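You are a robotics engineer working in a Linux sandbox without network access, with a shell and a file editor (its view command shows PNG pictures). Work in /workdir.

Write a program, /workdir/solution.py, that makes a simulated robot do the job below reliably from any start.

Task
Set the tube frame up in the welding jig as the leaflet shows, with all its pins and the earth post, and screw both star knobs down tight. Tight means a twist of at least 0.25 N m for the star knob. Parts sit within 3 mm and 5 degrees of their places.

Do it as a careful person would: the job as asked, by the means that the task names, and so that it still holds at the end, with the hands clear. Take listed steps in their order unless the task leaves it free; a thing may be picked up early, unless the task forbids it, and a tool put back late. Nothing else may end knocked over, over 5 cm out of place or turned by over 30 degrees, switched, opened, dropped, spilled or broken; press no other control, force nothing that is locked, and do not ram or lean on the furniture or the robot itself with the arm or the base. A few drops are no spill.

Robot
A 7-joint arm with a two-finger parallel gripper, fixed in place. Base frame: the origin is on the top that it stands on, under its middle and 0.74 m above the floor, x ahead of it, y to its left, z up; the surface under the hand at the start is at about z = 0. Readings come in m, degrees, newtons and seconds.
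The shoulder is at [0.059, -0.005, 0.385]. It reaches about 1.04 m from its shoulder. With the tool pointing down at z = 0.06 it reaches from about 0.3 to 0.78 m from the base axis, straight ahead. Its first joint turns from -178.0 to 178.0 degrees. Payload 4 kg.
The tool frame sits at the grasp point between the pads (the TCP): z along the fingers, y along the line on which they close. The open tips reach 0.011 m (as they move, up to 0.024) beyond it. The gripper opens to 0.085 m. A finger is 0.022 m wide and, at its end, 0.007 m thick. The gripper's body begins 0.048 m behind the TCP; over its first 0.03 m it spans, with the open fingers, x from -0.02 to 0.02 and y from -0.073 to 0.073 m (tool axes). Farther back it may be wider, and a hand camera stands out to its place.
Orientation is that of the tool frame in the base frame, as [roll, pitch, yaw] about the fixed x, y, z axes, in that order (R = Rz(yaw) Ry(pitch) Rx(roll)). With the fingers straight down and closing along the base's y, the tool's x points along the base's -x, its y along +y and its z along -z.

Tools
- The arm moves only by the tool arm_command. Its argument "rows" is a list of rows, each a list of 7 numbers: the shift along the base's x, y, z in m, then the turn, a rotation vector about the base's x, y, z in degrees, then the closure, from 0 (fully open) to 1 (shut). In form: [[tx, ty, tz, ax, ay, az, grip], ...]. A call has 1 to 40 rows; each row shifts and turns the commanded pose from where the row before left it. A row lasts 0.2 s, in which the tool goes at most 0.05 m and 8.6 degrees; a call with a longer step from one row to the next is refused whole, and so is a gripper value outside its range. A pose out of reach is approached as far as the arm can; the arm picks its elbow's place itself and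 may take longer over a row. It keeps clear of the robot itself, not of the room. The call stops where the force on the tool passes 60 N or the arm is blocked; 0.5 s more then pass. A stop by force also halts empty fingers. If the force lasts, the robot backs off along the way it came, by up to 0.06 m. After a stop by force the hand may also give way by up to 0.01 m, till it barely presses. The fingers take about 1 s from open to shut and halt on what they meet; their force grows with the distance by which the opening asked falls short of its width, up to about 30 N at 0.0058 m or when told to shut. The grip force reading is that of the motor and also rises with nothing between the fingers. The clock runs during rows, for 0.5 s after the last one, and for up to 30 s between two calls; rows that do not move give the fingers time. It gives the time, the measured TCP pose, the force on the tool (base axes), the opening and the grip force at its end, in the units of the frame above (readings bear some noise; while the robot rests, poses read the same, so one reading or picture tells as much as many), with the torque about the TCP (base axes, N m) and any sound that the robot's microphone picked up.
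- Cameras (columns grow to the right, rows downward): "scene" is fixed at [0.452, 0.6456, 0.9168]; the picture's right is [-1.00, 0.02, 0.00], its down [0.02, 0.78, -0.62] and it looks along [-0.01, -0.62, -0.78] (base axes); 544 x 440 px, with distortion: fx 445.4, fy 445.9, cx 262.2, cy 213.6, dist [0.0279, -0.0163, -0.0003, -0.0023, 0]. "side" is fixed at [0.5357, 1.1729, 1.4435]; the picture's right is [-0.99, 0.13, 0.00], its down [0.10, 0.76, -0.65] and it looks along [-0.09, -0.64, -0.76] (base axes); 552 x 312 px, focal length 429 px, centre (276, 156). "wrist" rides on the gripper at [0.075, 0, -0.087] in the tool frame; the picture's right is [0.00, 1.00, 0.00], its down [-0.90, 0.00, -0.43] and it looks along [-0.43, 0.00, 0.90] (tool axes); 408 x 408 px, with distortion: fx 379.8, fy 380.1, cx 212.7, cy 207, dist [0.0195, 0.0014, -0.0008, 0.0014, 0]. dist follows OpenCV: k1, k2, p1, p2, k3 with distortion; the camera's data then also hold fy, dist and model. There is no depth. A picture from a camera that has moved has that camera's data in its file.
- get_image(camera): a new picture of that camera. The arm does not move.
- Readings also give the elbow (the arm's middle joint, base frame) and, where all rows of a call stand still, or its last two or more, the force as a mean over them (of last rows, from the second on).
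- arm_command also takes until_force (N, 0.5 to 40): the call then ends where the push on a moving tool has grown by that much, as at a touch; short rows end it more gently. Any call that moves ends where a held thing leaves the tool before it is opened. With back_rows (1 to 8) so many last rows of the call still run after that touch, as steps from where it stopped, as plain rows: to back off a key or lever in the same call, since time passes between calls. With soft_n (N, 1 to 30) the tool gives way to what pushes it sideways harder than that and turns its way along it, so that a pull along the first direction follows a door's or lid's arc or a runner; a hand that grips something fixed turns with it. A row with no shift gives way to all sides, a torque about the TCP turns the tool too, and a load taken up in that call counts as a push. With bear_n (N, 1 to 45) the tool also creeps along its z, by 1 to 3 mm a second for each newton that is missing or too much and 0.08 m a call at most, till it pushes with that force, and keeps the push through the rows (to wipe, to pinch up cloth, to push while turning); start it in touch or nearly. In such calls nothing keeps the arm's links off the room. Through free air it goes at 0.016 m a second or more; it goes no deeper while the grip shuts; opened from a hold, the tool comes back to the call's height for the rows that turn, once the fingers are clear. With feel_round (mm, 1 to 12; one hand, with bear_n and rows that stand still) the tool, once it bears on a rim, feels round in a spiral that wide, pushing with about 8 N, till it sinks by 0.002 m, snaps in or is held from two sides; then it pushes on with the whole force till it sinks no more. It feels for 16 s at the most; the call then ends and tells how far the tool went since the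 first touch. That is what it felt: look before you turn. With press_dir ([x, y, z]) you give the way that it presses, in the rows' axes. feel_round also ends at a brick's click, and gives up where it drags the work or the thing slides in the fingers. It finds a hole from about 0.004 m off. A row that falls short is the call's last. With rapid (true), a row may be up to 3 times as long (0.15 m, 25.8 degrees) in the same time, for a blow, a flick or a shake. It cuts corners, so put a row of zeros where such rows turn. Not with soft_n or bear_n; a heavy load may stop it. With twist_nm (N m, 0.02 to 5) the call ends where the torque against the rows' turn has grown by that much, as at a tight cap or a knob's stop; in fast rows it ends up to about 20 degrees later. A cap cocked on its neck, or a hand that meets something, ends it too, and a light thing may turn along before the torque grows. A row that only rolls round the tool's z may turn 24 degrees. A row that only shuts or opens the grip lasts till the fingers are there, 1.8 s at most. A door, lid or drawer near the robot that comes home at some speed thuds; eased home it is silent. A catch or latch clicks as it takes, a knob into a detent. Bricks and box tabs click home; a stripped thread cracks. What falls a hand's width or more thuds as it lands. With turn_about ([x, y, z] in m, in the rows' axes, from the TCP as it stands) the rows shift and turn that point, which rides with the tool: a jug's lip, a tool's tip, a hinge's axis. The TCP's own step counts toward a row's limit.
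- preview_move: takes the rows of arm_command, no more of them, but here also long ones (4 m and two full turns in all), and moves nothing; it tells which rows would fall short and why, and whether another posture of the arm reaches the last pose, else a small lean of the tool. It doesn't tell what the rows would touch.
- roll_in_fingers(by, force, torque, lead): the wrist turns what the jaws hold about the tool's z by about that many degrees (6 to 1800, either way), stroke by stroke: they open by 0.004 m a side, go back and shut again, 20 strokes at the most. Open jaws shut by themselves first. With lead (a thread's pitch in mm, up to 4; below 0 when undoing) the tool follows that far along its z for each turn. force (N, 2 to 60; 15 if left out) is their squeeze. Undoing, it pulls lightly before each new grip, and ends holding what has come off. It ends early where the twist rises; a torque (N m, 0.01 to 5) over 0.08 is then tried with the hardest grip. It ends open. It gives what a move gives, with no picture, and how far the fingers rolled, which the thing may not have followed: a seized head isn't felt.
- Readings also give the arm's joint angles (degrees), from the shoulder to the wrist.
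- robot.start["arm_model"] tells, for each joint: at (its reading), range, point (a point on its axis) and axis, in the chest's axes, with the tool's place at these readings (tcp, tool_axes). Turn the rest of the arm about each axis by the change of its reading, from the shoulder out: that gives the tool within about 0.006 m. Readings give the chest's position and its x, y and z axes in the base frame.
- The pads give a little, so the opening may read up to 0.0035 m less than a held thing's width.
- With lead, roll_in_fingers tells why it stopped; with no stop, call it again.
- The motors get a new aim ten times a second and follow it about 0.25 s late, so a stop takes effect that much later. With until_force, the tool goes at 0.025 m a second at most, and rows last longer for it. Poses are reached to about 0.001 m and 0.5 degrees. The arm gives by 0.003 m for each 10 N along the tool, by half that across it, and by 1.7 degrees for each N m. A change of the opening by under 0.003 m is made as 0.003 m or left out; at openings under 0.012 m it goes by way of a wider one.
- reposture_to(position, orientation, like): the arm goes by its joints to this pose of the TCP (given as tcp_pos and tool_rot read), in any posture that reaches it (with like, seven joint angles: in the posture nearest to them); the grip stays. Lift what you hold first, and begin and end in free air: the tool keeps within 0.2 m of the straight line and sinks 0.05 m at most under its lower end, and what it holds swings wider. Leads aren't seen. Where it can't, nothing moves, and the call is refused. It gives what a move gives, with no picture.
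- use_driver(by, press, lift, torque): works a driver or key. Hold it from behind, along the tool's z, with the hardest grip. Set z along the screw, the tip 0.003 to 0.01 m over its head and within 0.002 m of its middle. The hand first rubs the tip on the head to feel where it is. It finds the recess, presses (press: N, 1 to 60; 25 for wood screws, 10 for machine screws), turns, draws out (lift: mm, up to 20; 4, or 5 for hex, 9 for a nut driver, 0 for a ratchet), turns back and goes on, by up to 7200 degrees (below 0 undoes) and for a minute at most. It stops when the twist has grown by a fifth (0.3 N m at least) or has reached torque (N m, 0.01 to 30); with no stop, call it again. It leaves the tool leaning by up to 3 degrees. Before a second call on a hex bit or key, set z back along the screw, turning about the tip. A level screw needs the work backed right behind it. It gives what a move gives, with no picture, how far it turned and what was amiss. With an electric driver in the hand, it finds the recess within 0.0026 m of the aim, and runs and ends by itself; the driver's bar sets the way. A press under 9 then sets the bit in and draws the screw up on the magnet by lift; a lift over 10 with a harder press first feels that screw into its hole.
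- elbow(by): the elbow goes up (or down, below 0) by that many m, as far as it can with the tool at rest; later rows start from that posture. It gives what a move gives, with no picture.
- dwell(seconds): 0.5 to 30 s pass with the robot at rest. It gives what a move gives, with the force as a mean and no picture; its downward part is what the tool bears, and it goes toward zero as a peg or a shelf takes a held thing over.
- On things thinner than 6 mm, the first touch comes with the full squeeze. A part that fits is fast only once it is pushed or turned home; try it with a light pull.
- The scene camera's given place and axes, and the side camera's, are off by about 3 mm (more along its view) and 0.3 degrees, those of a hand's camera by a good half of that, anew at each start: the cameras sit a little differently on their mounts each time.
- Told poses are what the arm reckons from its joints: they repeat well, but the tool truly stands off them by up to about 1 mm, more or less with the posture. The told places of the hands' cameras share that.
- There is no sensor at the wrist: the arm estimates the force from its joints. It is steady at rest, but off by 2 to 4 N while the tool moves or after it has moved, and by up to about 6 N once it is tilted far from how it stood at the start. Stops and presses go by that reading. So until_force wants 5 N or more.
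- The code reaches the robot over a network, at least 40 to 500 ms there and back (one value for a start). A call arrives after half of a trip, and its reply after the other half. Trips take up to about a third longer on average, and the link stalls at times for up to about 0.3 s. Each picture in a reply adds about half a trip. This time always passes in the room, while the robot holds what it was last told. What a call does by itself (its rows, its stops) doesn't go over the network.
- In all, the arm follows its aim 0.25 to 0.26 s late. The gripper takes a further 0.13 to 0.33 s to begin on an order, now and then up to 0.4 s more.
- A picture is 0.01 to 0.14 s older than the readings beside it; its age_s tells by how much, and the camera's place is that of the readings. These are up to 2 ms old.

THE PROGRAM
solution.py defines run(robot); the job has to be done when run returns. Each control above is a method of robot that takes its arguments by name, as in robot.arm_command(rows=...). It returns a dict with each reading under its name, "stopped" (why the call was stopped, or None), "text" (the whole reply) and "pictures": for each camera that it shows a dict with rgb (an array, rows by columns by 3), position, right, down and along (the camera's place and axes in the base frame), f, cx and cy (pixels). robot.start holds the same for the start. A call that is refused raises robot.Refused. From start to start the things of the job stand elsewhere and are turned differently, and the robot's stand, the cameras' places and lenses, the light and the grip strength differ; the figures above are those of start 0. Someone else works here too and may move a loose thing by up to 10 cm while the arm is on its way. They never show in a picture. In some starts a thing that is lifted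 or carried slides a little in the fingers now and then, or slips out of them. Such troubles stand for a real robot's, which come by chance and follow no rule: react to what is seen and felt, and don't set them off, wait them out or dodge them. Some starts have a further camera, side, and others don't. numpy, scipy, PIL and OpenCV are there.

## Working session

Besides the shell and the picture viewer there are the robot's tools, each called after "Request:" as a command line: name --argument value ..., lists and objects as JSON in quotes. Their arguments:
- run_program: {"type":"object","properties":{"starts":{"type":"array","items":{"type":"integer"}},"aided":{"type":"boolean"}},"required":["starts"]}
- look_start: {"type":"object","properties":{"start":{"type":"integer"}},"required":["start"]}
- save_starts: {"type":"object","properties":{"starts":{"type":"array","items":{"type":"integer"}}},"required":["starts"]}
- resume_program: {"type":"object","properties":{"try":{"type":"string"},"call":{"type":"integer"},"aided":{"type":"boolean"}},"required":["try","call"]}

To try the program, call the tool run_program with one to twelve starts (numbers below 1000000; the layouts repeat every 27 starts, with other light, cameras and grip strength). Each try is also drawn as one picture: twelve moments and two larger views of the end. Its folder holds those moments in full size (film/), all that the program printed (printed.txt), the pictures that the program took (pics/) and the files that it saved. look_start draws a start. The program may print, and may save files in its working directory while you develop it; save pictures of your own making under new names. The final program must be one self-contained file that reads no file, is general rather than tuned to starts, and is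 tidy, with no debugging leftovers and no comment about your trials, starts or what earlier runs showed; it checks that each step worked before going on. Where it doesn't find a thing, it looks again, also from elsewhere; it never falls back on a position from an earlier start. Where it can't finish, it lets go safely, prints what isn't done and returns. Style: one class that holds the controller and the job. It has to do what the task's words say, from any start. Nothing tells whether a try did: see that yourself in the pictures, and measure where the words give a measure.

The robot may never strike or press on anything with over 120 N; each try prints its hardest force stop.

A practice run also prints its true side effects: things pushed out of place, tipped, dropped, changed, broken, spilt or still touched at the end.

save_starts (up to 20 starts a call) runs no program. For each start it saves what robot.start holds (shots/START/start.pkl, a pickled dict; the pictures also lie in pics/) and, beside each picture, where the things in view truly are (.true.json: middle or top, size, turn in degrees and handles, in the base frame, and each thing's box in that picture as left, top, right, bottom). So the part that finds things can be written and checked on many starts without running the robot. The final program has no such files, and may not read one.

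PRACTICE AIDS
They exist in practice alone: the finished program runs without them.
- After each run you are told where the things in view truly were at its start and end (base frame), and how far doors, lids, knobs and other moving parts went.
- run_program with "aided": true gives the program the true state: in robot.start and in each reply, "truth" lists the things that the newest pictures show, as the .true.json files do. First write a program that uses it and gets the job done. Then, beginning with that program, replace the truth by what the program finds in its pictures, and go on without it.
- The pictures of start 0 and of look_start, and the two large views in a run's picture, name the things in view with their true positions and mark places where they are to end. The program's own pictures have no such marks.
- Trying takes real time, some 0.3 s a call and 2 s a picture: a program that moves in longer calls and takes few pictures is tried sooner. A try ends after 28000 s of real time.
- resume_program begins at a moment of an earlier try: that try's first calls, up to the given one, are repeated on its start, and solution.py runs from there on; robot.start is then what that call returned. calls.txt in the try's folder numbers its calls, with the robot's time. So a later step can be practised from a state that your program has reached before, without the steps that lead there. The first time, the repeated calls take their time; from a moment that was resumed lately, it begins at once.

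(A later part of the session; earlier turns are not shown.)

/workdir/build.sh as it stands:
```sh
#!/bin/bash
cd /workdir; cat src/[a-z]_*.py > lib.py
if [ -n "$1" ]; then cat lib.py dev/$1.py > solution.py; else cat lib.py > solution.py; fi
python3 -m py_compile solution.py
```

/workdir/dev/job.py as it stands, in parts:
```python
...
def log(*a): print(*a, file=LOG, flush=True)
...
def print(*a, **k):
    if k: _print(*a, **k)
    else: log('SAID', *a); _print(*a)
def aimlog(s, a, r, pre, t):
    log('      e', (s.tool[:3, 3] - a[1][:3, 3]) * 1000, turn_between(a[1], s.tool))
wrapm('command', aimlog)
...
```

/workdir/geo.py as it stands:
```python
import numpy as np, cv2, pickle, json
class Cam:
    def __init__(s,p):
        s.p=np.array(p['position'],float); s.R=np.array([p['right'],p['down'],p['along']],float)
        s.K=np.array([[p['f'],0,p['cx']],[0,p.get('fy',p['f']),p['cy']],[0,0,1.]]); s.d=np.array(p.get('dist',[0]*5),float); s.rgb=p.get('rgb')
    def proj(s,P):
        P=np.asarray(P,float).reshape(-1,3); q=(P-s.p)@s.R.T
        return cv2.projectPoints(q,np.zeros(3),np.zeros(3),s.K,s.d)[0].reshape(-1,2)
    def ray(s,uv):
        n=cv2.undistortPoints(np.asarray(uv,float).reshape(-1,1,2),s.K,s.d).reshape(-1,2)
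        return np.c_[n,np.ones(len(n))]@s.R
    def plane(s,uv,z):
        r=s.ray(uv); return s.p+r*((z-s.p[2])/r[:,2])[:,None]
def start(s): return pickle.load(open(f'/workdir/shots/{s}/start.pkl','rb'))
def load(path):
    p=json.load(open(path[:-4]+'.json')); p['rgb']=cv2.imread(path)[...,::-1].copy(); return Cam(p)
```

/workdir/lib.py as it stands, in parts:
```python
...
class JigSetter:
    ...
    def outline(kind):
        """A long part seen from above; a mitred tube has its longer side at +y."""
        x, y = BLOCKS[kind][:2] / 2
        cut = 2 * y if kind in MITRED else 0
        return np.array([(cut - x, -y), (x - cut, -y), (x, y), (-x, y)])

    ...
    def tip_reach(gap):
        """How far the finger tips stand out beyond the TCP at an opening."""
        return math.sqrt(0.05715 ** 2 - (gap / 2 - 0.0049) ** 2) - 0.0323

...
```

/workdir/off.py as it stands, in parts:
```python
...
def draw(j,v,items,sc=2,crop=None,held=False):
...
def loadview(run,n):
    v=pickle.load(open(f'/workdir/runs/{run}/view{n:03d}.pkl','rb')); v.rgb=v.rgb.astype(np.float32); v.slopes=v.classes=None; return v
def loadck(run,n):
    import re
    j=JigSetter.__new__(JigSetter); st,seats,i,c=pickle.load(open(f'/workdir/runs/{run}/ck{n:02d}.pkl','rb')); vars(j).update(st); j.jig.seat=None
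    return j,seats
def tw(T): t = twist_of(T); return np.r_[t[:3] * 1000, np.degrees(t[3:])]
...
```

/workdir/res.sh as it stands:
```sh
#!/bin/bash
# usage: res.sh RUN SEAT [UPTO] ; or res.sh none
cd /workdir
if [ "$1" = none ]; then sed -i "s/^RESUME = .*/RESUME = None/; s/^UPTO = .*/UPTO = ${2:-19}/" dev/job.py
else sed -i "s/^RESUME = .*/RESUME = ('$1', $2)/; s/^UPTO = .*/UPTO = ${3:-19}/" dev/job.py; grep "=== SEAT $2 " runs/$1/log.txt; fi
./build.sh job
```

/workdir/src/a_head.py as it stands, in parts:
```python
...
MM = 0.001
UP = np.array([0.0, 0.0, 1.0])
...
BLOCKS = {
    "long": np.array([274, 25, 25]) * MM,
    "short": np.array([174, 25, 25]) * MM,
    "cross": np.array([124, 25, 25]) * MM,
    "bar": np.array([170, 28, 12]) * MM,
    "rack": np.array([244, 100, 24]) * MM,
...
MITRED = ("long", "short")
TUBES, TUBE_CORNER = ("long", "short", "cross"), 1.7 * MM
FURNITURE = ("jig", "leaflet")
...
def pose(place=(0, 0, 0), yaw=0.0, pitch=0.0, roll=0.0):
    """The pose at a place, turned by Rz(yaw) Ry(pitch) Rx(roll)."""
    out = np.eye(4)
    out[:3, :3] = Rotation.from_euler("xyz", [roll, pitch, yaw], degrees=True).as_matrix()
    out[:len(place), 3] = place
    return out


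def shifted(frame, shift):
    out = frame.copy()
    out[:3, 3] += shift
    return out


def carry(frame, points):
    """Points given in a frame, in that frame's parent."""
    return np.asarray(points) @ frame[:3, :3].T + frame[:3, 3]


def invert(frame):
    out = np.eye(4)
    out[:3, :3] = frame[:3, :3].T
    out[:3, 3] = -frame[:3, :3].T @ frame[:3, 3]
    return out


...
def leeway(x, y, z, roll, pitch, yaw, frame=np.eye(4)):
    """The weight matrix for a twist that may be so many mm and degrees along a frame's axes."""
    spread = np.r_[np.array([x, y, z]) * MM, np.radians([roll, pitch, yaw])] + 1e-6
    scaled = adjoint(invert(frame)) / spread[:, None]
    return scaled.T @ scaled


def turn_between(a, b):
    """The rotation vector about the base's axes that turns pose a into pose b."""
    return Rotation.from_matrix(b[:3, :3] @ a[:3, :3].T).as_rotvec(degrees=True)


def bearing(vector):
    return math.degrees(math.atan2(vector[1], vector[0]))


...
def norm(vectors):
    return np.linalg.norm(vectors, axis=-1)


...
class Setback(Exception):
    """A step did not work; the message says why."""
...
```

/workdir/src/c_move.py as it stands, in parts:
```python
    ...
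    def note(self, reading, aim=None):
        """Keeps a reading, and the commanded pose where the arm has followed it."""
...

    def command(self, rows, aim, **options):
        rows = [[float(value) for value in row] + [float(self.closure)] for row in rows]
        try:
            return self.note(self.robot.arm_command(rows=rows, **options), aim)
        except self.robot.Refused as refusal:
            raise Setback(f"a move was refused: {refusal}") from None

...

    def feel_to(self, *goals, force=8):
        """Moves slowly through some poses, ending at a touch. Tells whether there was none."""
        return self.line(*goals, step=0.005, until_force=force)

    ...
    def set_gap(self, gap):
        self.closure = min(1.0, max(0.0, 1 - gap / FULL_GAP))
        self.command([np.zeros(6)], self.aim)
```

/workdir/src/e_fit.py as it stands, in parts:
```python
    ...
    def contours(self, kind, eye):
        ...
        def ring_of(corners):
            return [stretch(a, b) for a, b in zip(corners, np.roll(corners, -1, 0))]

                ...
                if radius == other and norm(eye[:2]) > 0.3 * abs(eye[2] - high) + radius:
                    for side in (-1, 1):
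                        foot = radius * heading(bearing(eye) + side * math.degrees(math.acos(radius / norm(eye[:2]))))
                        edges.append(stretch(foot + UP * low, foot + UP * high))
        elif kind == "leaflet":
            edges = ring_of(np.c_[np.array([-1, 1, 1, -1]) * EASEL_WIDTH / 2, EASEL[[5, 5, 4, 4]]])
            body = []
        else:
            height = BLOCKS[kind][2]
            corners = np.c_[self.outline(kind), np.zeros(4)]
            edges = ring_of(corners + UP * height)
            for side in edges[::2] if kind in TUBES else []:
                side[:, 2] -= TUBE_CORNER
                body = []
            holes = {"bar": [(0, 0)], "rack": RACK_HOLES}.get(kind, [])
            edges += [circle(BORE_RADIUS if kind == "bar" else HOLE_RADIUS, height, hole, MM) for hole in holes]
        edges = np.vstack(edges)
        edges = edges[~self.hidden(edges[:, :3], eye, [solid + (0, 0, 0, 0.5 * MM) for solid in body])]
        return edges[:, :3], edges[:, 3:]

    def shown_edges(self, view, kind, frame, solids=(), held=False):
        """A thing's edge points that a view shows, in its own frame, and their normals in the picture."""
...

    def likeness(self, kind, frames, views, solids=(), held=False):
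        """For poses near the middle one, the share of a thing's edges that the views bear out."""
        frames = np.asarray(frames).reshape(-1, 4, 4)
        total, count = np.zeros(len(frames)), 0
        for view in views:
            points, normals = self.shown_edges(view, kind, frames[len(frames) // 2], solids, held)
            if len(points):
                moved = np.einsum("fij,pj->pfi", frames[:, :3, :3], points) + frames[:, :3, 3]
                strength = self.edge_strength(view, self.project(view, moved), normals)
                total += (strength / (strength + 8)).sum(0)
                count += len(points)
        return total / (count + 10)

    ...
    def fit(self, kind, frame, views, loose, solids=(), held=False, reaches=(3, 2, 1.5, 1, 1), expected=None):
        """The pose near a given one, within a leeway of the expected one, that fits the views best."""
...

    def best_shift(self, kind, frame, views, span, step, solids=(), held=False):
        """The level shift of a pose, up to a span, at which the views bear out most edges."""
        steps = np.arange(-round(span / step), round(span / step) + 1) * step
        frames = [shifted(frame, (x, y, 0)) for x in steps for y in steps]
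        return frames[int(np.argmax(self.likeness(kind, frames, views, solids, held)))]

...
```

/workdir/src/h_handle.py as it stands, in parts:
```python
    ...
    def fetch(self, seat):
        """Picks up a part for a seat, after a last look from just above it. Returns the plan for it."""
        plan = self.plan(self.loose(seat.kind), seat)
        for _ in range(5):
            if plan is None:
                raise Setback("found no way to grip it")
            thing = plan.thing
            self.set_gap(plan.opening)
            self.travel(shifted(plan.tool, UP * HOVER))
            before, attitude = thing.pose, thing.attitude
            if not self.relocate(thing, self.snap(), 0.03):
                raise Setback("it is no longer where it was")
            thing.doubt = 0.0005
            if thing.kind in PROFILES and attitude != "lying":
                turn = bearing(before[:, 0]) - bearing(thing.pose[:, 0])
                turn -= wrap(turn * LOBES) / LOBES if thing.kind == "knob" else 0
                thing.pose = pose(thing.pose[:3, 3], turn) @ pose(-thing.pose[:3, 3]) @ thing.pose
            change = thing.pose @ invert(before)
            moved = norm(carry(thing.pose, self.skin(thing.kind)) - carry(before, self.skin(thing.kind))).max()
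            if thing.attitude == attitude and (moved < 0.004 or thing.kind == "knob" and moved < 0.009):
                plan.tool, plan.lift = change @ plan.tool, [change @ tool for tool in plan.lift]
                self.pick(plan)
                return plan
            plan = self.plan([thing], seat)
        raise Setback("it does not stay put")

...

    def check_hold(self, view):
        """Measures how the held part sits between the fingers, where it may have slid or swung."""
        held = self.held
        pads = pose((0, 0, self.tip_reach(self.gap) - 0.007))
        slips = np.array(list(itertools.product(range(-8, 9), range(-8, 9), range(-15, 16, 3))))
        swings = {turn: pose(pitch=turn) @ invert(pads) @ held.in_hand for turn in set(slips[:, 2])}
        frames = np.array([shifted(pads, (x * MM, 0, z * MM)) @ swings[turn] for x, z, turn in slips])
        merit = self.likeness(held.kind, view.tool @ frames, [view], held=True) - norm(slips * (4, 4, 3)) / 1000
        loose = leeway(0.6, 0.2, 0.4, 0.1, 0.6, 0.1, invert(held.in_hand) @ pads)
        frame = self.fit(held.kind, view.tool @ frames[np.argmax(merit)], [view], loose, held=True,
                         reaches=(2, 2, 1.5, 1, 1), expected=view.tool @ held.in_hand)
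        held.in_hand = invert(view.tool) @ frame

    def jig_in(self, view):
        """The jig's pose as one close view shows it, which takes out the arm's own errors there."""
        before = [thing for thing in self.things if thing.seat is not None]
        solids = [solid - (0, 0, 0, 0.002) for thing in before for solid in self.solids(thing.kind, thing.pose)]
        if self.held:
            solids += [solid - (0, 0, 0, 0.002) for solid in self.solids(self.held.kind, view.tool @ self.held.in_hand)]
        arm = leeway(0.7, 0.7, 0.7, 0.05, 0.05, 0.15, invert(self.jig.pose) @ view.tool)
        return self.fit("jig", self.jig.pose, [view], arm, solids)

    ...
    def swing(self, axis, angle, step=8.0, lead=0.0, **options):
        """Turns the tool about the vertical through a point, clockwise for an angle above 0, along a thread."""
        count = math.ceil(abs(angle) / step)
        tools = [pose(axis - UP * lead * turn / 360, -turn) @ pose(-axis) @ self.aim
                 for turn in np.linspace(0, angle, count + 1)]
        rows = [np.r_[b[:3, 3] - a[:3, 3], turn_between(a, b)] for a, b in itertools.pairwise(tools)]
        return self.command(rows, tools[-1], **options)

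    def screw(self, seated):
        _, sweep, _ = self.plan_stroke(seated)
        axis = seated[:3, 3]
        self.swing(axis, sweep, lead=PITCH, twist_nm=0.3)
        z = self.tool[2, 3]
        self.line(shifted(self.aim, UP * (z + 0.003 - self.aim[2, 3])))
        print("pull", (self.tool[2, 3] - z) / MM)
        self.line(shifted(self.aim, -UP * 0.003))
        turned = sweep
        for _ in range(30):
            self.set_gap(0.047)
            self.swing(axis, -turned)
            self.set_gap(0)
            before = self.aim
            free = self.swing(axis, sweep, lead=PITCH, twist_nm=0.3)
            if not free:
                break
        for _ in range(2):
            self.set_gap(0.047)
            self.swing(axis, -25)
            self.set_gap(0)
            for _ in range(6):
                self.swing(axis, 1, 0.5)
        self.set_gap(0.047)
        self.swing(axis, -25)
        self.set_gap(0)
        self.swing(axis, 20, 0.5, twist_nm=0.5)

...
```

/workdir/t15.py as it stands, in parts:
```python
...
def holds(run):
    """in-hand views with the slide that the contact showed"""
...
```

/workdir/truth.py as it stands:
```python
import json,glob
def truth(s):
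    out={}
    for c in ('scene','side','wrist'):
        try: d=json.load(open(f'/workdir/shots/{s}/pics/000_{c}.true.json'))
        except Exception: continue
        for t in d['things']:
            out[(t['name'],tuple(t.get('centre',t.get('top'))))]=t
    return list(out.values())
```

```bash
cd /workdir; python3 - <<'E'
p='src/c_move.py'; s=open(p).read()
old=s[s.index("    def command(self"):s.index("    def feel_to(self")]
new='''    def command(self, tools, **options):
        """Moves through some poses, a row for each. Tells whether it got there without a stop."""
        aim, rows = self.aim, []
        for tool in tools:
            shift, turn = np.round(tool[:3, 3] - aim[:3, 3], 4), np.round(turn_between(aim, tool), 1)
            aim = stepped(aim, shift, turn)
            rows.append(np.r_[shift, turn, self.closure].tolist())
        try:
            return self.note(self.robot.arm_command(rows=rows, **options), aim)
        except self.robot.Refused as refusal:
            raise Setback(f"a move was refused: {refusal}") from None

    def line(self, *goals, step=0.02, **options):
        """Moves in straight lines through some poses, with a short rest at each."""
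        tools = []
        for here, goal in itertools.pairwise((self.aim, *goals)):
            shift, turn = goal[:3, 3] - here[:3, 3], turn_between(here, goal)
            count = min(40 // len(goals) - 1, math.ceil(max(norm(shift) / step, norm(turn) / 5, 1)))
            tools += [stepped(here, shift * share, turn * share) for share in np.arange(1, count + 1) / count] + [goal]
        return self.command(tools, **options)

'''
s=s.replace(old,new).replace("self.command([np.zeros(6)], self.aim)","self.command([self.aim])")
open(p,'w').write(s)
p='src/a_head.py'; s=open(p).read()
s=s.replace('''def carry(frame, points):''','''def stepped(frame, shift, turn):
    """A pose after a shift and a turn, given as a rotation vector about the base's axes."""
    out = shifted(frame, shift)
    out[:3, :3] = Rotation.from_rotvec(turn, degrees=True).as_matrix() @ frame[:3, :3]
    return out


def carry(frame, points):''')
open(p,'w').write(s)
p='src/h_handle.py'; s=open(p).read()
old=s[s.index("        tools = [pose(axis - UP"):s.index("    def screw(self")]
new='''        return self.command([pose(axis - UP * lead * turn / 360, -turn) @ pose(-axis) @ self.aim
                             for turn in np.arange(1, count + 1) * angle / count], **options)

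'''
s=s.replace(old,new).replace("twist_nm=0.3","twist_nm=0.5").replace("self.swing(axis, 20, 0.5, twist_nm=0.5)","self.swing(axis, 20, 0.5, twist_nm=0.6)")
s=s.replace("for _ in range(6):\n                self.swing(axis, 1, 0.5)","for _ in range(5):\n                self.swing(axis, 1, 0.5)").replace("        for _ in range(2):\n            self.set_gap(0.047)","        for _ in range(1):\n            self.set_gap(0.047)").replace("self.swing(axis, -25)","self.swing(axis, -360 / 7)")
open(p,'w').write(s)
p='dev/job.py'; s=open(p).read()
s=s.replace("log('      e', (s.tool[:3, 3] - a[1][:3, 3]) * 1000, turn_between(a[1], s.tool))","log('      e', (s.tool[:3, 3] - a[0][-1][:3, 3]) * 1000, turn_between(a[0][-1], s.tool))")
open(p,'w').write(s)
E
./res.sh 018_start10 16 18
cat > kn.sh <<'E'
grep -A1 -E "twist_nm|HOLD|INSP|PLAN|until_force': 20|-1\.0, 1\.0\]" runs/$1/log.txt | grep -v '^--' | tr '\n' '~' | sed 's/~      e/ e/g' | tr '~' '\n' | grep -E "twist_nm|HOLD|INSP|PLAN|until_force': 20|, -(1\.0|0\.9|1\.1), 1\.0\]" | sed -E "s/arm_com//; s/'twist_nm': /tw/; s/'d': \[[^]]*, ([-0-9.]+), 1.0\]/\1/; s/ +/ /g; s/stopped in//; s/-> \[[^]]* ([-0-9.]+) ?\] \[[^]]*\]/z \1/; s/: the torque.* e \[/ e [/; s/q \[[^]]*\]//" | cut -c1-160
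E
```

```text
=== SEAT 16 knob [50.  0. 37.] call 336
```

Request:
resume_program --try "018_start10" --call 336

```text
start 10: the program ran to its end; ended at 1149 s after 174 calls; force stops 0; side effects: none; picture: runs/020_start10/film.png
truly, at the start (base frame, m): short mitred tube middle [0.122, -0.247, 0.013], turned 97.0 degrees; long mitred tube middle [0.253, -0.074, 0.013], turned -4.0 degrees; cross tube middle [0.411, -0.279, 0.013], turned -101.0 degrees; clamp bar middle [0.335, 0.374, 0.006], turned -6.0 degrees; short mitred tube middle [0.276, -0.387, 0.013], turned -116.0 degrees; long mitred tube middle [0.315, -0.149, 0.013], turned 3.0 degrees; cross tube middle [0.496, -0.21, 0.013], turned 99.0 degrees; clamp bar middle [0.325, 0.451, 0.006], turned 13.0 degrees; stop pin middle [0.608, 0.455, 0.02], turned 59.0 degrees; stop pin middle [0.114, 0.544, 0.02], turned 126.0 degrees; stop pin middle [0.362, 0.658, 0.02], turned 174.0 degrees; stop pin middle [0.292, 0.671, 0.02], turned 141.0 degrees; stop pin middle [0.176, 0.557, 0.02], turned 75.0 degrees; stop pin middle [0.414, 0.3, 0.02], turned -131.0 degrees; stop pin middle [0.101, 0.466, 0.02], turned -5.0 degrees; stop pin middle [0.2, 0.688, 0.02], turned -141.0 degrees
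truly, at the end (base frame, m): short mitred tube middle [0.269, 0.025, 0.053], turned 0.0 degrees; long mitred tube middle [0.346, 0.15, 0.053], turned 90.0 degrees; cross tube middle [0.269, 0.225, 0.053], turned 0.0 degrees; clamp bar middle [0.27, 0.1, 0.071], turned 0.0 degrees; short mitred tube middle [0.27, 0.276, 0.053], turned 180.0 degrees; long mitred tube middle [0.194, 0.15, 0.053], turned -90.0 degrees; cross tube middle [0.269, 0.075, 0.053], turned 180.0 degrees; clamp bar middle [0.27, 0.2, 0.071], turned 0.0 degrees; stop pin middle [0.37, 0.25, 0.042], turned 58.0 degrees; stop pin middle [0.37, 0.05, 0.042], turned 35.0 degrees; stop pin middle [0.27, 0.25, 0.042], turned 159.0 degrees; stop pin middle [0.27, 0.05, 0.042], turned -144.0 degrees; stop pin middle [0.27, 0.3, 0.042], turned 134.0 degrees; stop pin middle [0.17, 0.25, 0.042], turned -40.0 degrees; stop pin middle [0.17, 0.05, 0.042], turned -51.0 degrees; stop pin middle [0.27, 0.0, 0.042], turned -141.0 degrees
pull 0.0
pull 0.10000000000000286
real 756 calls 510
```

```bash
cd /workdir; bash kn.sh 020_start10
```

```text
PLAN 0.1s ('knob', 'upright', array([202.91, 354.36, 1.15]), 'seat', 'cost 0.7', 'tilt', -10, -10, 'open 55', 'hand', array([ 4.18, -0. , 35.58]), 1)
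HOLD [-0.13 0.09 -0.13 0. -0.1 0.01] like 0.47
 #348 t716 {'until_force': 20, 0.0} z 122.3 F [-1.3 -1.4 11. ] gap 38.0 Tz 0.07 e [-0.14 -0.18 3.84] [-0.22 -0.05 0.02]
 #349 t719 {tw0.5, -102.9} z 122.2 F [-2.7 -2.2 11.6] gap 38.0 Tz 0.22  e [-0.38 -0.46 4.13] [0.02 0.1 0.05]
 #355 t730 {tw0.5, -102.9} z 121.8 F [-2.4 -4.6 -0.1] gap 37.2 Tz 0.09  e [-0.48 -0.46 0.03] [ 0.2 0.01 -0.28]
 #359 t741 {tw0.5, -102.9} z 121.7 F [-0.7 -1.4 -1.4] gap 38.0 Tz 0.07  e [ 0.02 -0.56 0.33] [ 0.07 -0.04 0.04]
 #363 t750 {tw0.5, -102.9} z 121.3 F [-0.6 -2.7 -0.9] gap 37.7 Tz -0.01  e [-0.18 -0.66 0.33] [ 0.2 0.01 -0.08]
 #367 t760 {tw0.5, -102.9} z 120.9 F [-0.9 -1.2 -1.3] gap 38.0 Tz 0.08  e [ 0.02 -0.46 0.33] [0.15 0.14 0.14]
 #371 t769 {tw0.5, -102.9} z 120.3 F [-1.5 -3.6 -1.2] gap 37.7 Tz 0.01  e [-0.58 -0.56 0.13] [ 0.2 0.01 -0.38]
 #375 t779 {tw0.5, -102.9} z 119.6 F [-3.1 -5. 1.4] gap 37.7 Tz -0.02  e [-0.68 -0.36 -0.17] [-0.11 0.27 -0.21]
 #379 t788 {tw0.5, -102.9} z 119.6 F [ 0.2 -5.4 -0.6] gap 38.0 Tz 0.18  e [ 0.22 -0.66 0.23] [-0.2 -0.13 -0.23]
 #383 t797 {tw0.5, -102.9} z 119.4 F [-2. -2.5 2.5] gap 37.2 Tz 0.11  e [-0.28 -0.46 0.43] [ 0.2 0.01 -0.18]
 #387 t807 {tw0.5, -102.9} z 118.7 F [-1.5 -3.1 0. ] gap 38.0 Tz 0.05  e [ 0.02 -0.56 0.13] [ 0.15 0.14 -0.06]
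 #391 t816 {tw0.5, -102.9} z 118.6 F [ 0.1 -0.5 0.2] gap 37.7 Tz 0.06  e [-0.28 -0.66 0.43] [-0.02 0.01 -0.05]
 #395 t826 {tw0.5, -102.9} z 117.9 F [-1.1 -2. -1.8] gap 37.7 Tz 0.04  e [ 0.02 -0.66 0.13] [ 0.2 0.01 -0.08]
 #399 t836 {tw0.5, -102.9} z 117.6 F [-0.3 -2. -1.4] gap 38.0 Tz 0.12  e [-0.08 -0.66 0.23] [ 0.11 0.05 -0.16]
 #403 t845 {tw0.5, -102.9} z 116.8 F [-2.1 -5.6 0.4] gap 37.7 Tz 0.20  e [-0.68 -0.46 -0.17] [ 0.24 0.1 -0.18]
 #407 t854 {tw0.5, -102.9} z 116.9 F [-1.4 -0.4 -1.5] gap 38.0 Tz 0.18  e [-0.08 -0.56 0.33] [ 0.16 -0.08 -0.08]
 #411 t864 {tw0.5, -102.9} z 116.2 F [-2.2 -0.7 -1. ] gap 37.2 Tz 0.05  e [ 0.22 -0.56 0.03] [ 0.07 0.19 -0.15]
 #415 t873 {tw0.5, -102.9} z 115.6 F [-3.5 -4.3 -0.1] gap 38.0 Tz 0.08  e [-0.18 -0.36 -0.17] [ 0.2 0.01 -0.38]
 #419 t883 {tw0.5, -102.9} z 115.4 F [-2.8 -4.4 -0.3] gap 37.7 Tz 0.14  e [-0.28 -0.56 0.03] [ 0.2 0.01 -0.28]
 #423 t893 {tw0.5, -102.9} z 114.9 F [-0.6 0. -1.9] gap 37.7 Tz 0.26  e [-0.08 -0.66 -0.07] [0.07 0.19 0.05]
 #427 t902 {tw0.5, -102.9} z 114.4 F [-0.2 -0.7 -0.1] gap 38.0 Tz 0.04  e [-0.28 -0.56 -0.17] [-0.07 -0.08 -0.15]
 #431 t912 {tw0.5, -102.9} z 113.9 F [ 0. -2. -1.4] gap 37.2 Tz -0.28  STOP  row 9 e [ 0.32 1.14 -0.27] [ 0.1 0.19 39.74]
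 #435 t918 {-1.0} z 114.3 F [-0.9 -2.6 -2.3] gap 37.7 Tz 0.06 e [-0.04 0.12 0.4 ] [0.08 0.18 0.76]
 #436 t919 {-1.0} z 114.3 F [-1.6 -1.3 -1.1] gap 37.7 Tz 0.35 e [0.06 0.02 0.4 ] [0.22 0.22 0.95]
 #437 t920 {-1.0} z 114.3 F [-1.1 -3.1 -1.4] gap 37.7 Tz 0.28 e [-0.04 -0.08 0.4 ] [0. 0.22 0.96]
 #438 t921 {-1.0} z 114.2 F [-0.2 -2.6 -1.2] gap 37.7 Tz 0.16 e [-0.04 -0.18 0.3 ] [0.05 0.31 1.05]
 #439 t922 {-1.0} z 114.2 F [-2.2 -2. 1.2] gap 37.2 Tz 0.55 e [ 0.06 -0.18 0.3 ] [-0.08 0.27 0.96]
 #443 t938 {tw0.6, -20.0} z 114. F [-3.4 -2.5 -0.5] gap 37.7 Tz 0.63  e [-0.25 0.18 0.1 ] [-0.01 0.2 1.36]
INSPECT True knob [-0.04 -0.07 38.43] score 0.50
PLAN 0.1s ('knob', 'upright', array([118.25, 621.47, 1.15]), 'seat', 'cost 0.4', 'tilt', 0, 0, 'open 55', 'hand', array([ 0. , -0. , 34.21]), 1)
HOLD [-0.22 0.09 -0.23 0. -0.05 -0. ] like 0.43
 #460 t970 {'until_force': 20, 0.0} z 121.1 F [-3.8 -2.7 9.9] gap 38.0 Tz 0.18 e [0.6 0.05 3.46] [-0.04 -0.25 0.11]
 #461 t977 {tw0.5, -257.1} z 120.1 F [-3. -0.9 11.5] gap 38.0 Tz 0.04  e [-0.28 0.42 3.57] [ 0.41 -0.06 0.16]
 #467 t997 {tw0.5, -257.1} z 119.3 F [-1.7 -1.7 -0.1] gap 37.2 Tz 0.11  e [-0.28 0.22 0.27] [ 0.11 -0.09 0.06]
 #471 t1015 {tw0.5, -257.1} z 118.3 F [-1.8 -1.3 -0.6] gap 38.0 Tz 0.05  e [-0.38 0.42 0.37] [ 0.08 0.21 -0.14]
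 #475 t1033 {tw0.5, -257.1} z 116.8 F [-1.4 -1.8 0.6] gap 37.7 Tz 0.02  e [-0.18 -0.28 -0.03] [0.09 0.11 0.16]
 #479 t1051 {tw0.5, -257.1} z 115.8 F [-0.4 -1.3 0.1] gap 37.7 Tz 0.15  e [-0.28 0.22 0.07] [-0.02 0.2 0.16]
 #483 t1069 {tw0.5, -257.1} z 114.4 F [-0.7 -1.3 -0.7] gap 38.0 Tz 0.14  e [-0.18 -0.18 -0.23] [ 0.01 -0.1 -0.04]
 #487 t1086 {tw0.5, -257.1} z 113.8 F [-0.1 -4.3 -0.1] gap 37.2 Tz 0.12  e [-0.58 -0.28 0.27] [ 0.12 -0.19 0.16]
 #491 t1104 {tw0.5, -257.1} z 112.7 F [-0.5 -2. -0.7] gap 38.0 Tz 0.12  e [-0.28 0.02 0.27] [ 0.18 0.22 -0.04]
 #495 t1117 {tw0.5, -257.1} z 112.3 F [-1.4 -2. -1. ] gap 37.2 Tz -0.12  STOP  row 10 e [-0.38 0.92 0.97] [ 0.17 -0.13 -176.04]
 #499 t1124 {-1.0} z 112.2 F [ 1.4 -1.4 0.5] gap 37.7 Tz 0.44 e [-0.3 0.19 -0.1 ] [-0.05 -0.09 1.7 ]
 #500 t1125 {-1.0} z 112.2 F [ 0.9 -0.6 -0.9] gap 37.7 Tz 0.38 e [-0.3 0.19 -0.1 ] [-0.05 -0.09 1.6 ]
 #501 t1126 {-1.0} z 112.2 F [ 0.2 0.4 -1. ] gap 37.7 Tz 0.37 e [-0.4 0.29 -0.1 ] [-0.05 -0.08 1.5 ]
 #502 t1127 {-1.0} z 112.2 F [-0.5 -0.8 -1. ] gap 37.7 Tz 0.55 e [-0.5 0.39 -0.1 ] [-0.05 -0.08 1.6 ]
 #503 t1128 {-1.0} z 112.2 F [-2.3 1. -0.1] gap 37.7 Tz 0.54 e [-0.3 0.29 -0.1 ] [ 0. -0. 1.5]
 #507 t1145 {tw0.6, -20.0} z 112.2 F [-0.7 -3.1 -0.4] gap 37.7 Tz 0.74  e [-0.53 0.28 -0.1 ] [-0. 0. 2.]
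INSPECT True knob [-0.17 0.04 27.57] score 0.49
```

```bash
cd /workdir
grep -A42 "=== SEAT 14 " runs/018_start4/log.txt | grep -v "^      e" | cut -c1-200; cat t15.py
```

```text
=== SEAT 14 bar [50.  0. 25.] call 276
PLAN 0.8s ('bar', 'upright', array([403.52, 320.98,  -0.6 ]), 'seat', 'cost 1.4', 'tilt', 0, 0, 'open 46', 'hand', array([-42.  ,  -0.  ,  29.12]), 1)
 #277 t603 arm_com {'d': [0.0, 0.0, 0.0, 0.0, 0.0, 0.0, 0.46]} -> [347.3 175.  154.3] [180.   -0.3   0. ] F [0.7 1.3 2.2] gap 46.4   
 #278 t606 repostu {} -> [444.9 325.3 112.8] [-180.     0.1    6. ] F [ 1.  -2.8 -0.5] gap 46.4 q [ 40  47   0  94   0  38 -34]  
 #279 image
RELOC 0.4s True bar upright [402.74 320.35  -0.6 ] yaw 6.1 score 1.62
 #280 t608 arm_com {'d': [-0.78, -0.55, -25.0, 0.0, -0.0, 0.12, 0.46]} -> [444.  324.6  88.3] [-179.9    0.1    5.9] F [0.7 1.2 2. ] gap 46.4   
 #281 t611 arm_com {'until_force': 8, 'd': [0.0, 0.0, -60.0, 0.0, 0.0, 0.0, 0.46]} -> [444.3 324.9  28.5] [-179.9    0.     6. ] F [ 2.5 -1.1  0.3] gap 46.4   
 #282 t614 arm_com {'d': [0.0, 0.0, 0.0, 0.0, 0.0, 0.0, 1.0]} -> [444.2 324.6  28.6] [-179.9    0.1    6. ] F [ 2.5 -1.1  0.1] gap 28.1   
 #283 t616 arm_com {'d': [-0.0, -0.0, 85.0, 0.0, 0.0, 0.0, 1.0]} -> [444.9 324.6 113.7] [-179.9   -0.3    6. ] F [ 0.4  0.2 -4.3] gap 28.1   
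 #284 t618 repostu {} -> [362.3  50.2 179. ] [180.   -0.1   0. ] F [ 2.3 -0.8 -4.3] gap 28.1 q [  8  24  -1 130   1  26 -10]  
 #285 t620 arm_com {'d': [0.0, 0.0, -43.0, 0.0, 0.0, 0.0, 1.0]} -> [362.2  50.2 135.7] [-180.    0.    0.] F [ 0.6 -0.4 -4.4] gap 28.1   
 #286 image
HOLD [ 3.44  0.05 -0.11 -0.   -1.66  0.02] like 0.59
JIG [-0.18  0.08  0.04 -0.    0.   -0.01]
 #287 t622 arm_com {'d': [-4.11, -0.03, -16.26, 0.0, -1.66, 0.03, 1.0]} -> [357.9  50.2 119.2] [179.8  -1.4   0. ] F [ 0.  -1.  -2.7] gap 28.1   
 #288 t624 arm_com {'until_force': 20, 'd': [0.13, 0.06, -27.17, 0.0, 0.0, 0.0, 1.0]} -> [359.1  50.2 104.5] [179.8  -1.6   0. ] F [ 2.1  0.3 -2.6] gap 28.1  STOP stopped in row 8: the force on the to
SAID bar: it stopped 11 mm short of its place
Traceback (most recent call last):
  File "solution.py", line 1537, in install
    self.put(plan)
    ~~~~~~~~^^^^^^
  File "solution.py", line 1462, in put
    raise Setback(f"it stopped {short / MM:.0f} mm short of its place")
<run_path>.Setback: it stopped 11 mm short of its place

During handling of the above exception, another exception occurred:

Traceback (most recent call last):
  File "solution.py", line 1609, in run
    j.install(seat)
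    ~~~~~~~~~^^^^^^
  File "solution.py", line 1542, in install
    self.recover()
    ~~~~~~~~~~~~^^
from off import *
import re,sys
def holds(run):
    """in-hand views with the slide that the contact showed"""
    L=open(f'runs/{run}/log.txt').read().split('\n'); out=[]
    for i,l in enumerate(L):
        if l.startswith('HOLD'):
            n=int(re.match(r' #(\d+)',L[i-1]).group(1)); h=np.array(re.search(r'\[(.*?)\]',l).group(1).split(),float)
            k=next((k for k in range(i,min(i+8,len(L))) if "'until_force': 20" in L[k]),None)
            if k is None: continue
            e=np.array(re.search(r'\[(.*?)\]',L[k+1]).group(1).split(),float); out.append((n,h,e))
    return out
if __name__=='__main__':
  for run in ('017_start3','017_start9'):
    j,_=loadck(run,0)
    for n,h,e in holds(run):
        v=loadview(run,n); j.held=v.held; j.gap=v.gap; k=v.held.kind
        zs=np.arange(-3,10.1,1); F=np.array([shifted(v.tool@v.held.in_hand,-UP*z*MM) for z in zs])
        lk=np.array([j.likeness(k,f,[v],held=True)[0] for f in F])
        print(n,k,'true slide %.1f'%(e[2]-1+h[2]),'best',zs[lk.argmax()],(lk*100).round().astype(int))
```

```bash
cd /workdir; cat > t17.py <<'E'
from off import *
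import sys
def inhand(run,n,sc=2):
    j,_=loadck(run,0); v=loadview(run,n); j.held=Record(**vars(v.held)); j.gap=v.gap; k=v.held.kind
    a=draw(j,v,[(k,v.tool@j.held.in_hand)],sc,held=True)
    return j,v,a
if __name__=='__main__':
    ims=[]
    for run,n in (('018_start4',286),('017_start3',254),('018_start2',189)):
        j,v,a=inhand(run,n); ims.append(a[150:,180:640])
    cv2.imwrite('v/a.png',np.hstack(ims))
E
python3 t17.py
```

```text
(no output)
```

View /workdir/v/a.png

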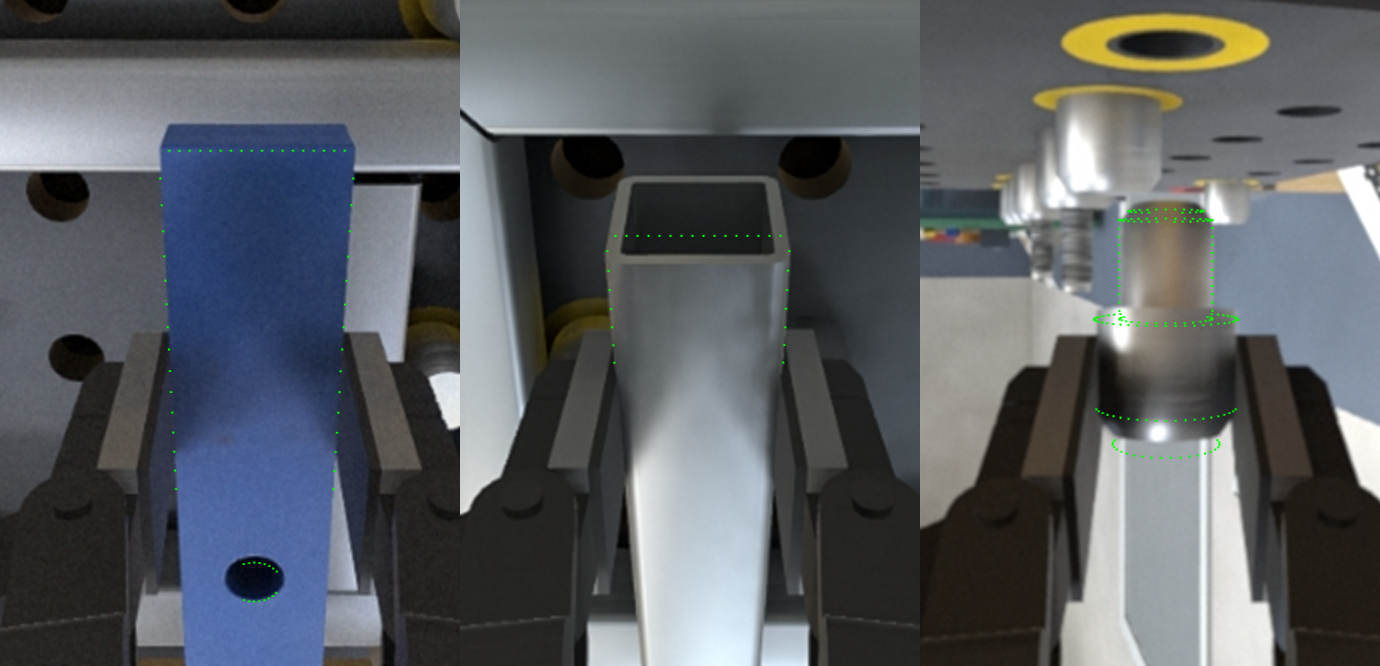

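```bash
cd /workdir; f=$(ls shots/5/pics/*wrist.true.json shots/5/*wrist*.true.json 2>/dev/null | head -1); echo $f; python3 -c "
import json,sys
d=json.load(open('shots/5/pics/000_scene.true.json'))
print(type(d)); 
L=d if isinstance(d,list) else d[list(d)[0]]
for x in L[:1]+L[-4:]: print(x)
"; cat truth.py
```

```text
shots/5/pics/000_wrist.true.json
<class 'dict'>
import json,glob
def truth(s):
    out={}
    for c in ('scene','side','wrist'):
        try: d=json.load(open(f'/workdir/shots/{s}/pics/000_{c}.true.json'))
        except Exception: continue
        for t in d['things']:
            out[(t['name'],tuple(t.get('centre',t.get('top'))))]=t
    return list(out.values())Traceback (most recent call last):
  File "<string>", line 6, in <module>
    for x in L[:1]+L[-4:]: print(x)
             ~^^^^
TypeError: 'float' object is not subscriptable
```

```bash
cd /workdir; python3 -c "
import json,sys
d=json.load(open('shots/5/pics/000_scene.true.json'))
print(list(d)); L=d['things']
for x in L[:1]+L[3:4]+L[-3:]: print(x)
import pickle; s=pickle.load(open('shots/5/start.pkl','rb')); print(list(s))
"
```

```text
['time_s', 'things']
{'name': 'short mitred tube', 'centre': [0.288, -0.281, 0.013], 'size': [0.174, 0.025, 0.025], 'yaw': -166.0, 'tilt': 0, 'foot_top_z': [0.0, 0.025], 'box': [345, 135, 400, 155]}
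{'name': 'clamp bar', 'centre': [0.48, 0.247, 0.006], 'size': [0.17, 0.028, 0.012], 'yaw': -78.0, 'tilt': 0, 'foot_top_z': [0.0, 0.012], 'box': [210, 203, 246, 254]}
{'name': 'stop pin', 'centre': [0.588, 0.447, 0.02], 'size': [0.024, 0.024, 0.039], 'yaw': 68.0, 'tilt': 0, 'foot_top_z': [0.0, 0.039], 'box': [142, 250, 153, 264]}
{'name': 'stop pin', 'centre': [0.569, 0.392, 0.02], 'size': [0.024, 0.024, 0.039], 'yaw': 178.0, 'tilt': 0, 'foot_top_z': [0.0, 0.039], 'box': [162, 239, 173, 252]}
{'name': 'stop pin', 'centre': [0.358, 0.409, 0.012], 'size': [0.024, 0.024, 0.039], 'yaw': -2.0, 'tilt': 90, 'foot_top_z': [-0.002, 0.026], 'box': [223, 284, 238, 300]}
['stopped', 'text', 'time_s', 'tcp_pos', 'tool_rot', 'ft_force', 'ft_torque', 'finger_gap', 'gripper_force', 'joint angles', 'elbow', 'chest position', 'chest axes', 'pictures', 'arm_model']
```

```bash
cd /workdir; python3 - <<'E'
p='src/e_fit.py'; s=open(p).read()
old=s[s.index("            height = BLOCKS[kind][2]\n"):s.index("            holes = {")]
new='''            height = BLOCKS[kind][2]
            corners, body = np.c_[self.outline(kind), np.zeros(4)], []
            edges = ring_of(corners + UP * height)
            for side in edges[::2] if kind in TUBES else []:
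                side[:, 2] -= TUBE_CORNER
            for a, b in (corners[[1, 2]], corners[[3, 0]]) if kind != "rack" else ():
                if np.cross(b - a, UP) @ (eye - a) > 0.1 * norm(b - a) * norm(eye - a):
                    face = np.array([a + UP * height, a, b, b + UP * height])
                    edges += ring_of(face)[:3]
                    if kind in TUBES:
                        edges += ring_of(face + (face.mean(0) - face) * 2 * TUBE_WALL / height)
'''
s=s.replace(old,new); open(p,'w').write(s)
p='src/a_head.py'; s=open(p).read()
s=s.replace('TUBES, TUBE_CORNER = ("long", "short", "cross"), 1.7 * MM','TUBES, TUBE_CORNER, TUBE_WALL = ("long", "short", "cross"), 1.7 * MM, 2 * MM'); open(p,'w').write(s)
E
./build.sh job; cat > t18.py <<'E'
from off import *
from t15 import holds
from t17 import inhand
ims=[]
for run in ('018_start4','018_start10'):
  for n,h,e in holds(run):
    j,v,a=inhand(run,n,3)
    if j.held.kind in ('short','cross') and len(ims)<8: ims.append(cv2.resize(a[300:800,400:850],None,fx=.77,fy=.77,interpolation=cv2.INTER_AREA)); print(run,n,j.held.kind,h,e)
cv2.imwrite('v/a.png',np.vstack([np.hstack(ims[:4]),np.hstack(ims[4:8])]))
E
python3 t18.py
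```

```text
018_start4 219 short [-0.16  0.04  0.07  0.   -0.05 -0.01] [0.29 0.05 1.49]
018_start4 236 short [ 0.05  0.01  0.1   0.   -0.04 -0.01] [0.02 0.35 0.74]
018_start4 252 cross [ 0.2   0.07  0.16  0.   -0.15 -0.  ] [ 0.18 -0.12  1.75]
018_start4 271 cross [ 0.73  0.03  0.27  0.   -0.41  0.  ] [0.5  0.5  1.43]
018_start10 246 short [ 1.01  0.03  0.17 -0.   -0.39  0.  ] [-0.13  0.3   0.55]
018_start10 263 short [-0.25  0.12  0.06  0.    0.01  0.01] [-0.21  0.45  1.32]
018_start10 282 cross [ 0.47  0.08  0.13  0.   -0.18  0.  ] [-0.13  0.16  0.45]
018_start10 298 cross [ 0.5   0.09  0.1   0.   -0.23  0.01] [-0.08 -0.21  1.18]
```

View /workdir/v/a.png

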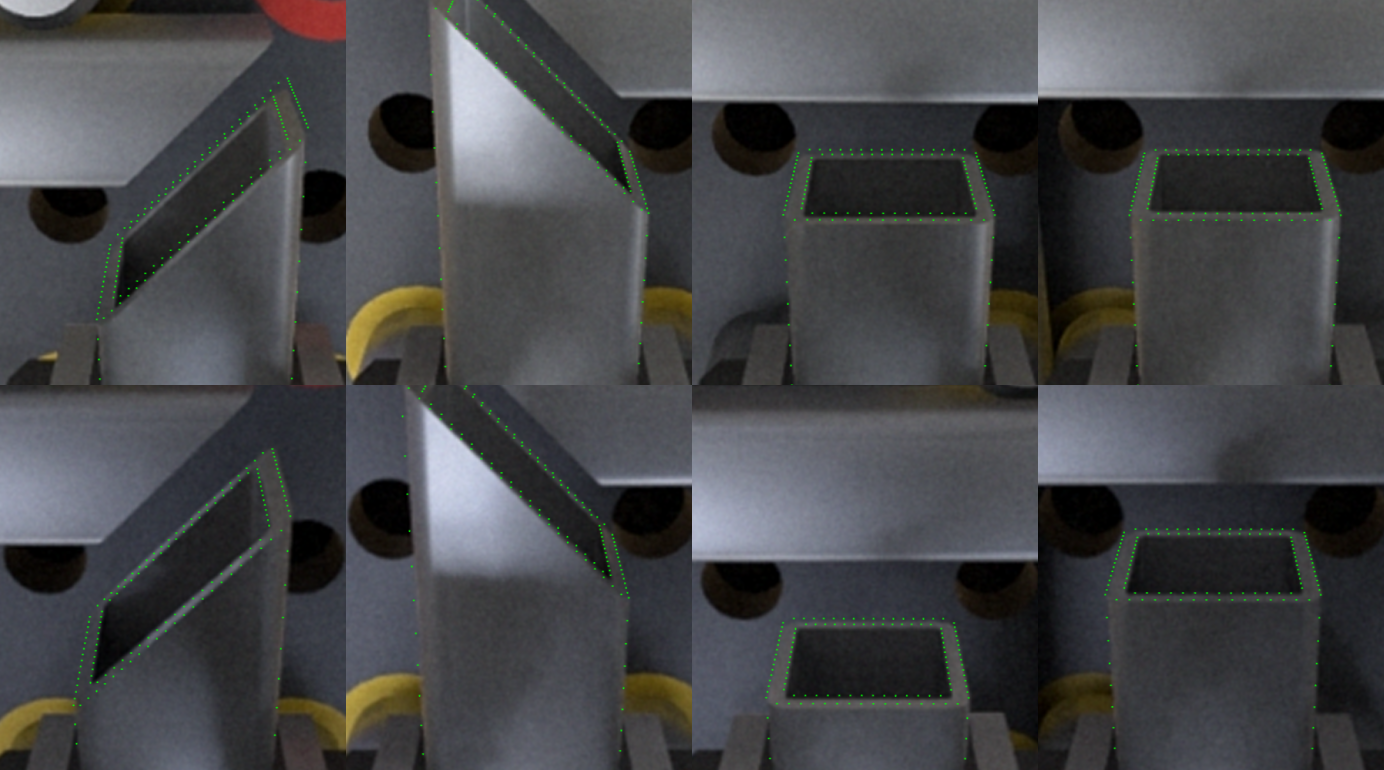

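```bash
cd /workdir; python3 - <<'E'
p='src/h_handle.py'; s=open(p).read()
old=s[s.index("    def check_hold(self"):s.index("    def jig_in(self")]
new='''    def check_hold(self, view):
        """Measures how the held part sits between the fingers, where it may have slid down or swung."""
        held, down = self.held, -view.tool[2, :3]
        pads = view.tool @ pose((0, 0, self.tip_reach(self.gap) - 0.007), pitch=bearing(down[[2, 0]]))
        slips = np.array(list(itertools.product(range(-6, 7), range(-2, 13), range(-24, 25, 2))))
        on_pads = invert(pads) @ view.tool @ held.in_hand
        swung = {turn: pads @ pose(pitch=turn) @ on_pads for turn in set(slips[:, 2])}
        frames = [shifted(swung[turn], pads[:3, :3] @ (x, 0, z) * MM) for x, z, turn in slips]
        odds = np.abs(slips) @ (0.012, 0.003, 0.004)
        best = np.argmax(self.likeness(held.kind, frames, [view], held=True, like=swung[0]) - odds)
        across = pads[:3, 0] * slips[best, 0] * MM
        expected = shifted(frames[best], -across * (norm(across) < 0.0025))
        loose = leeway(0.7, 0.3, 1, 0.1, 1, 0.1, invert(expected) @ pads)
        frame = self.fit(held.kind, frames[best], [view], loose, held=True, reaches=(2, 1.5, 1, 1), expected=expected)
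        held.in_hand = invert(view.tool) @ frame

'''
s=s.replace(old,new); open(p,'w').write(s)
p='src/e_fit.py'; s=open(p).read()
s=s.replace('''    def likeness(self, kind, frames, views, solids=(), held=False):
        """For poses near the middle one, the share of a thing's edges that the views bear out."""''','''    def likeness(self, kind, frames, views, solids=(), held=False, like=None):
        """For some poses much like one, the share of a thing's edges that the views bear out."""''')
s=s.replace("self.shown_edges(view, kind, frames[len(frames) // 2], solids, held)","self.shown_edges(view, kind, frames[0] if like is None else like, solids, held)")
s=s.replace("self.likeness(kind, frames, views, solids, held)))]","self.likeness(kind, frames, views, solids, like=frame)))]").replace("def best_shift(self, kind, frame, views, span, step, solids=(), held=False):","def best_shift(self, kind, frame, views, span, step, solids=()):")
open(p,'w').write(s)
E
./build.sh job; cat > t19.py <<'E'
from off import *
from t15 import holds
import sys,time
np.set_printoptions(precision=1,suppress=True,linewidth=200)
rows={}
for run in sys.argv[1:]:
  j,_=loadck(run,0)
  for n,h,e in holds(run):
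    v=loadview(run,n); j.held=Record(**vars(v.held)); j.gap=v.gap; k=j.held.kind; pre=j.held.in_hand
    t=time.time(); j.check_hold(v); d=tw(pose((0,0,-0.017))@j.held.in_hand@invert(pre)@pose((0,0,0.017)))
    lk=j.likeness(k,v.tool@j.held.in_hand,[v],held=True)[0]; l0=j.likeness(k,v.tool@pre,[v],held=True)[0]
    true=e[2]-1+h[2]
    rows.setdefault(k,[]).append(np.r_[d[[0,1,2,4]],true,lk*100,l0*100])
    if abs(d[0])>1.2 or abs(d[2])>1.2 or abs(d[4])>1.5 or (true>1.2 and k!='knob'): print(run,n,k,d[[0,1,2,4]],'contact %.1f'%true,'like %.2f %.2f'%(lk,l0))
for k,r in rows.items(): r=np.array(r); print(k,len(r),'med',np.median(r,0),'mad',1.48*np.median(np.abs(r-np.median(r,0)),0))
print(time.time()-t)
E
python3 t19.py 017_start3 017_start9 018_start2 018_start4 018_start10
```

```text
017_start3 165 long [-0.   0.1  3.3 -0.2] contact 3.1 like 0.61 0.46
017_start3 184 long [-0.  -0.   2.3 -0.4] contact 2.2 like 0.57 0.47
017_start3 254 cross [-0.9 -0.1  2.1  8.2] contact 1.8 like 0.70 0.48
017_start9 202 pin [-0.5  0.2  0.   1.6] contact -0.6 like 0.50 0.45
017_start9 259 short [-1.3  0.1 -0.4  2.1] contact 1.0 like 0.53 0.23
017_start9 276 short [-1.7  0.2  1.7 -0.6] contact 0.5 like 0.61 0.32
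017_start9 293 cross [-1.   0.2  0.  -2.1] contact 0.3 like 0.64 0.50
017_start9 310 cross [-0.6  0.1  1.2  0.3] contact 0.6 like 0.63 0.57
017_start9 325 bar [ 0.2  0.2  1.1 -0. ] contact 10.9 like 0.56 0.48
018_start2 122 pin [ 0.4  0.1 -1.2 -0.1] contact -0.0 like 0.53 0.49
018_start2 189 pin [ 2.9 -0.   0.7  2.7] contact 12.8 like 0.38 0.14
018_start4 219 short [-1.6  0.1  0.4 -1. ] contact 0.6 like 0.47 0.32
018_start4 286 bar [0.3 0.1 1.  0.3] contact 11.3 like 0.59 0.47
018_start10 263 short [-0.9  0.2 -0.5 -1.5] contact 0.4 like 0.53 0.44
pin 40 med [-0.   0.1  0.2 -0.3  0.2 53.9 51.5] mad [0.2 0.1 0.3 0.2 0.3 5.5 6.4]
long 8 med [-0.   0.2  0.5 -0.2  0.3 57.7 50.4] mad [0.1 0.1 0.2 0.2 0.3 2.  6.1]
short 8 med [-1.1  0.1  0.2 -0.3  0.4 53.  33. ] mad [0.5 0.1 0.7 0.9 0.3 5.6 8.2]
cross 8 med [-0.6  0.1  0.5 -0.1  0.4 60.9 50.6] mad [0.5 0.  0.8 0.2 0.5 3.3 4.3]
bar 5 med [ 0.2  0.1 -0.2 -0.1  0.1 56.1 48.4] mad [0.1 0.1 1.3 0.6 0.3 2.1 2.2]
knob 2 med [ 0.2  0.1 -0.6 -0.4  2.9 28.5 28. ] mad [0.1 0.1 0.2 0.1 0.2 1.9 1.7]
post 1 med [-0.1  0.1  0.4 -0.2  0.2 42.4 41.2] mad [0. 0. 0. 0. 0. 0. 0.]
0.2146766185760498
```

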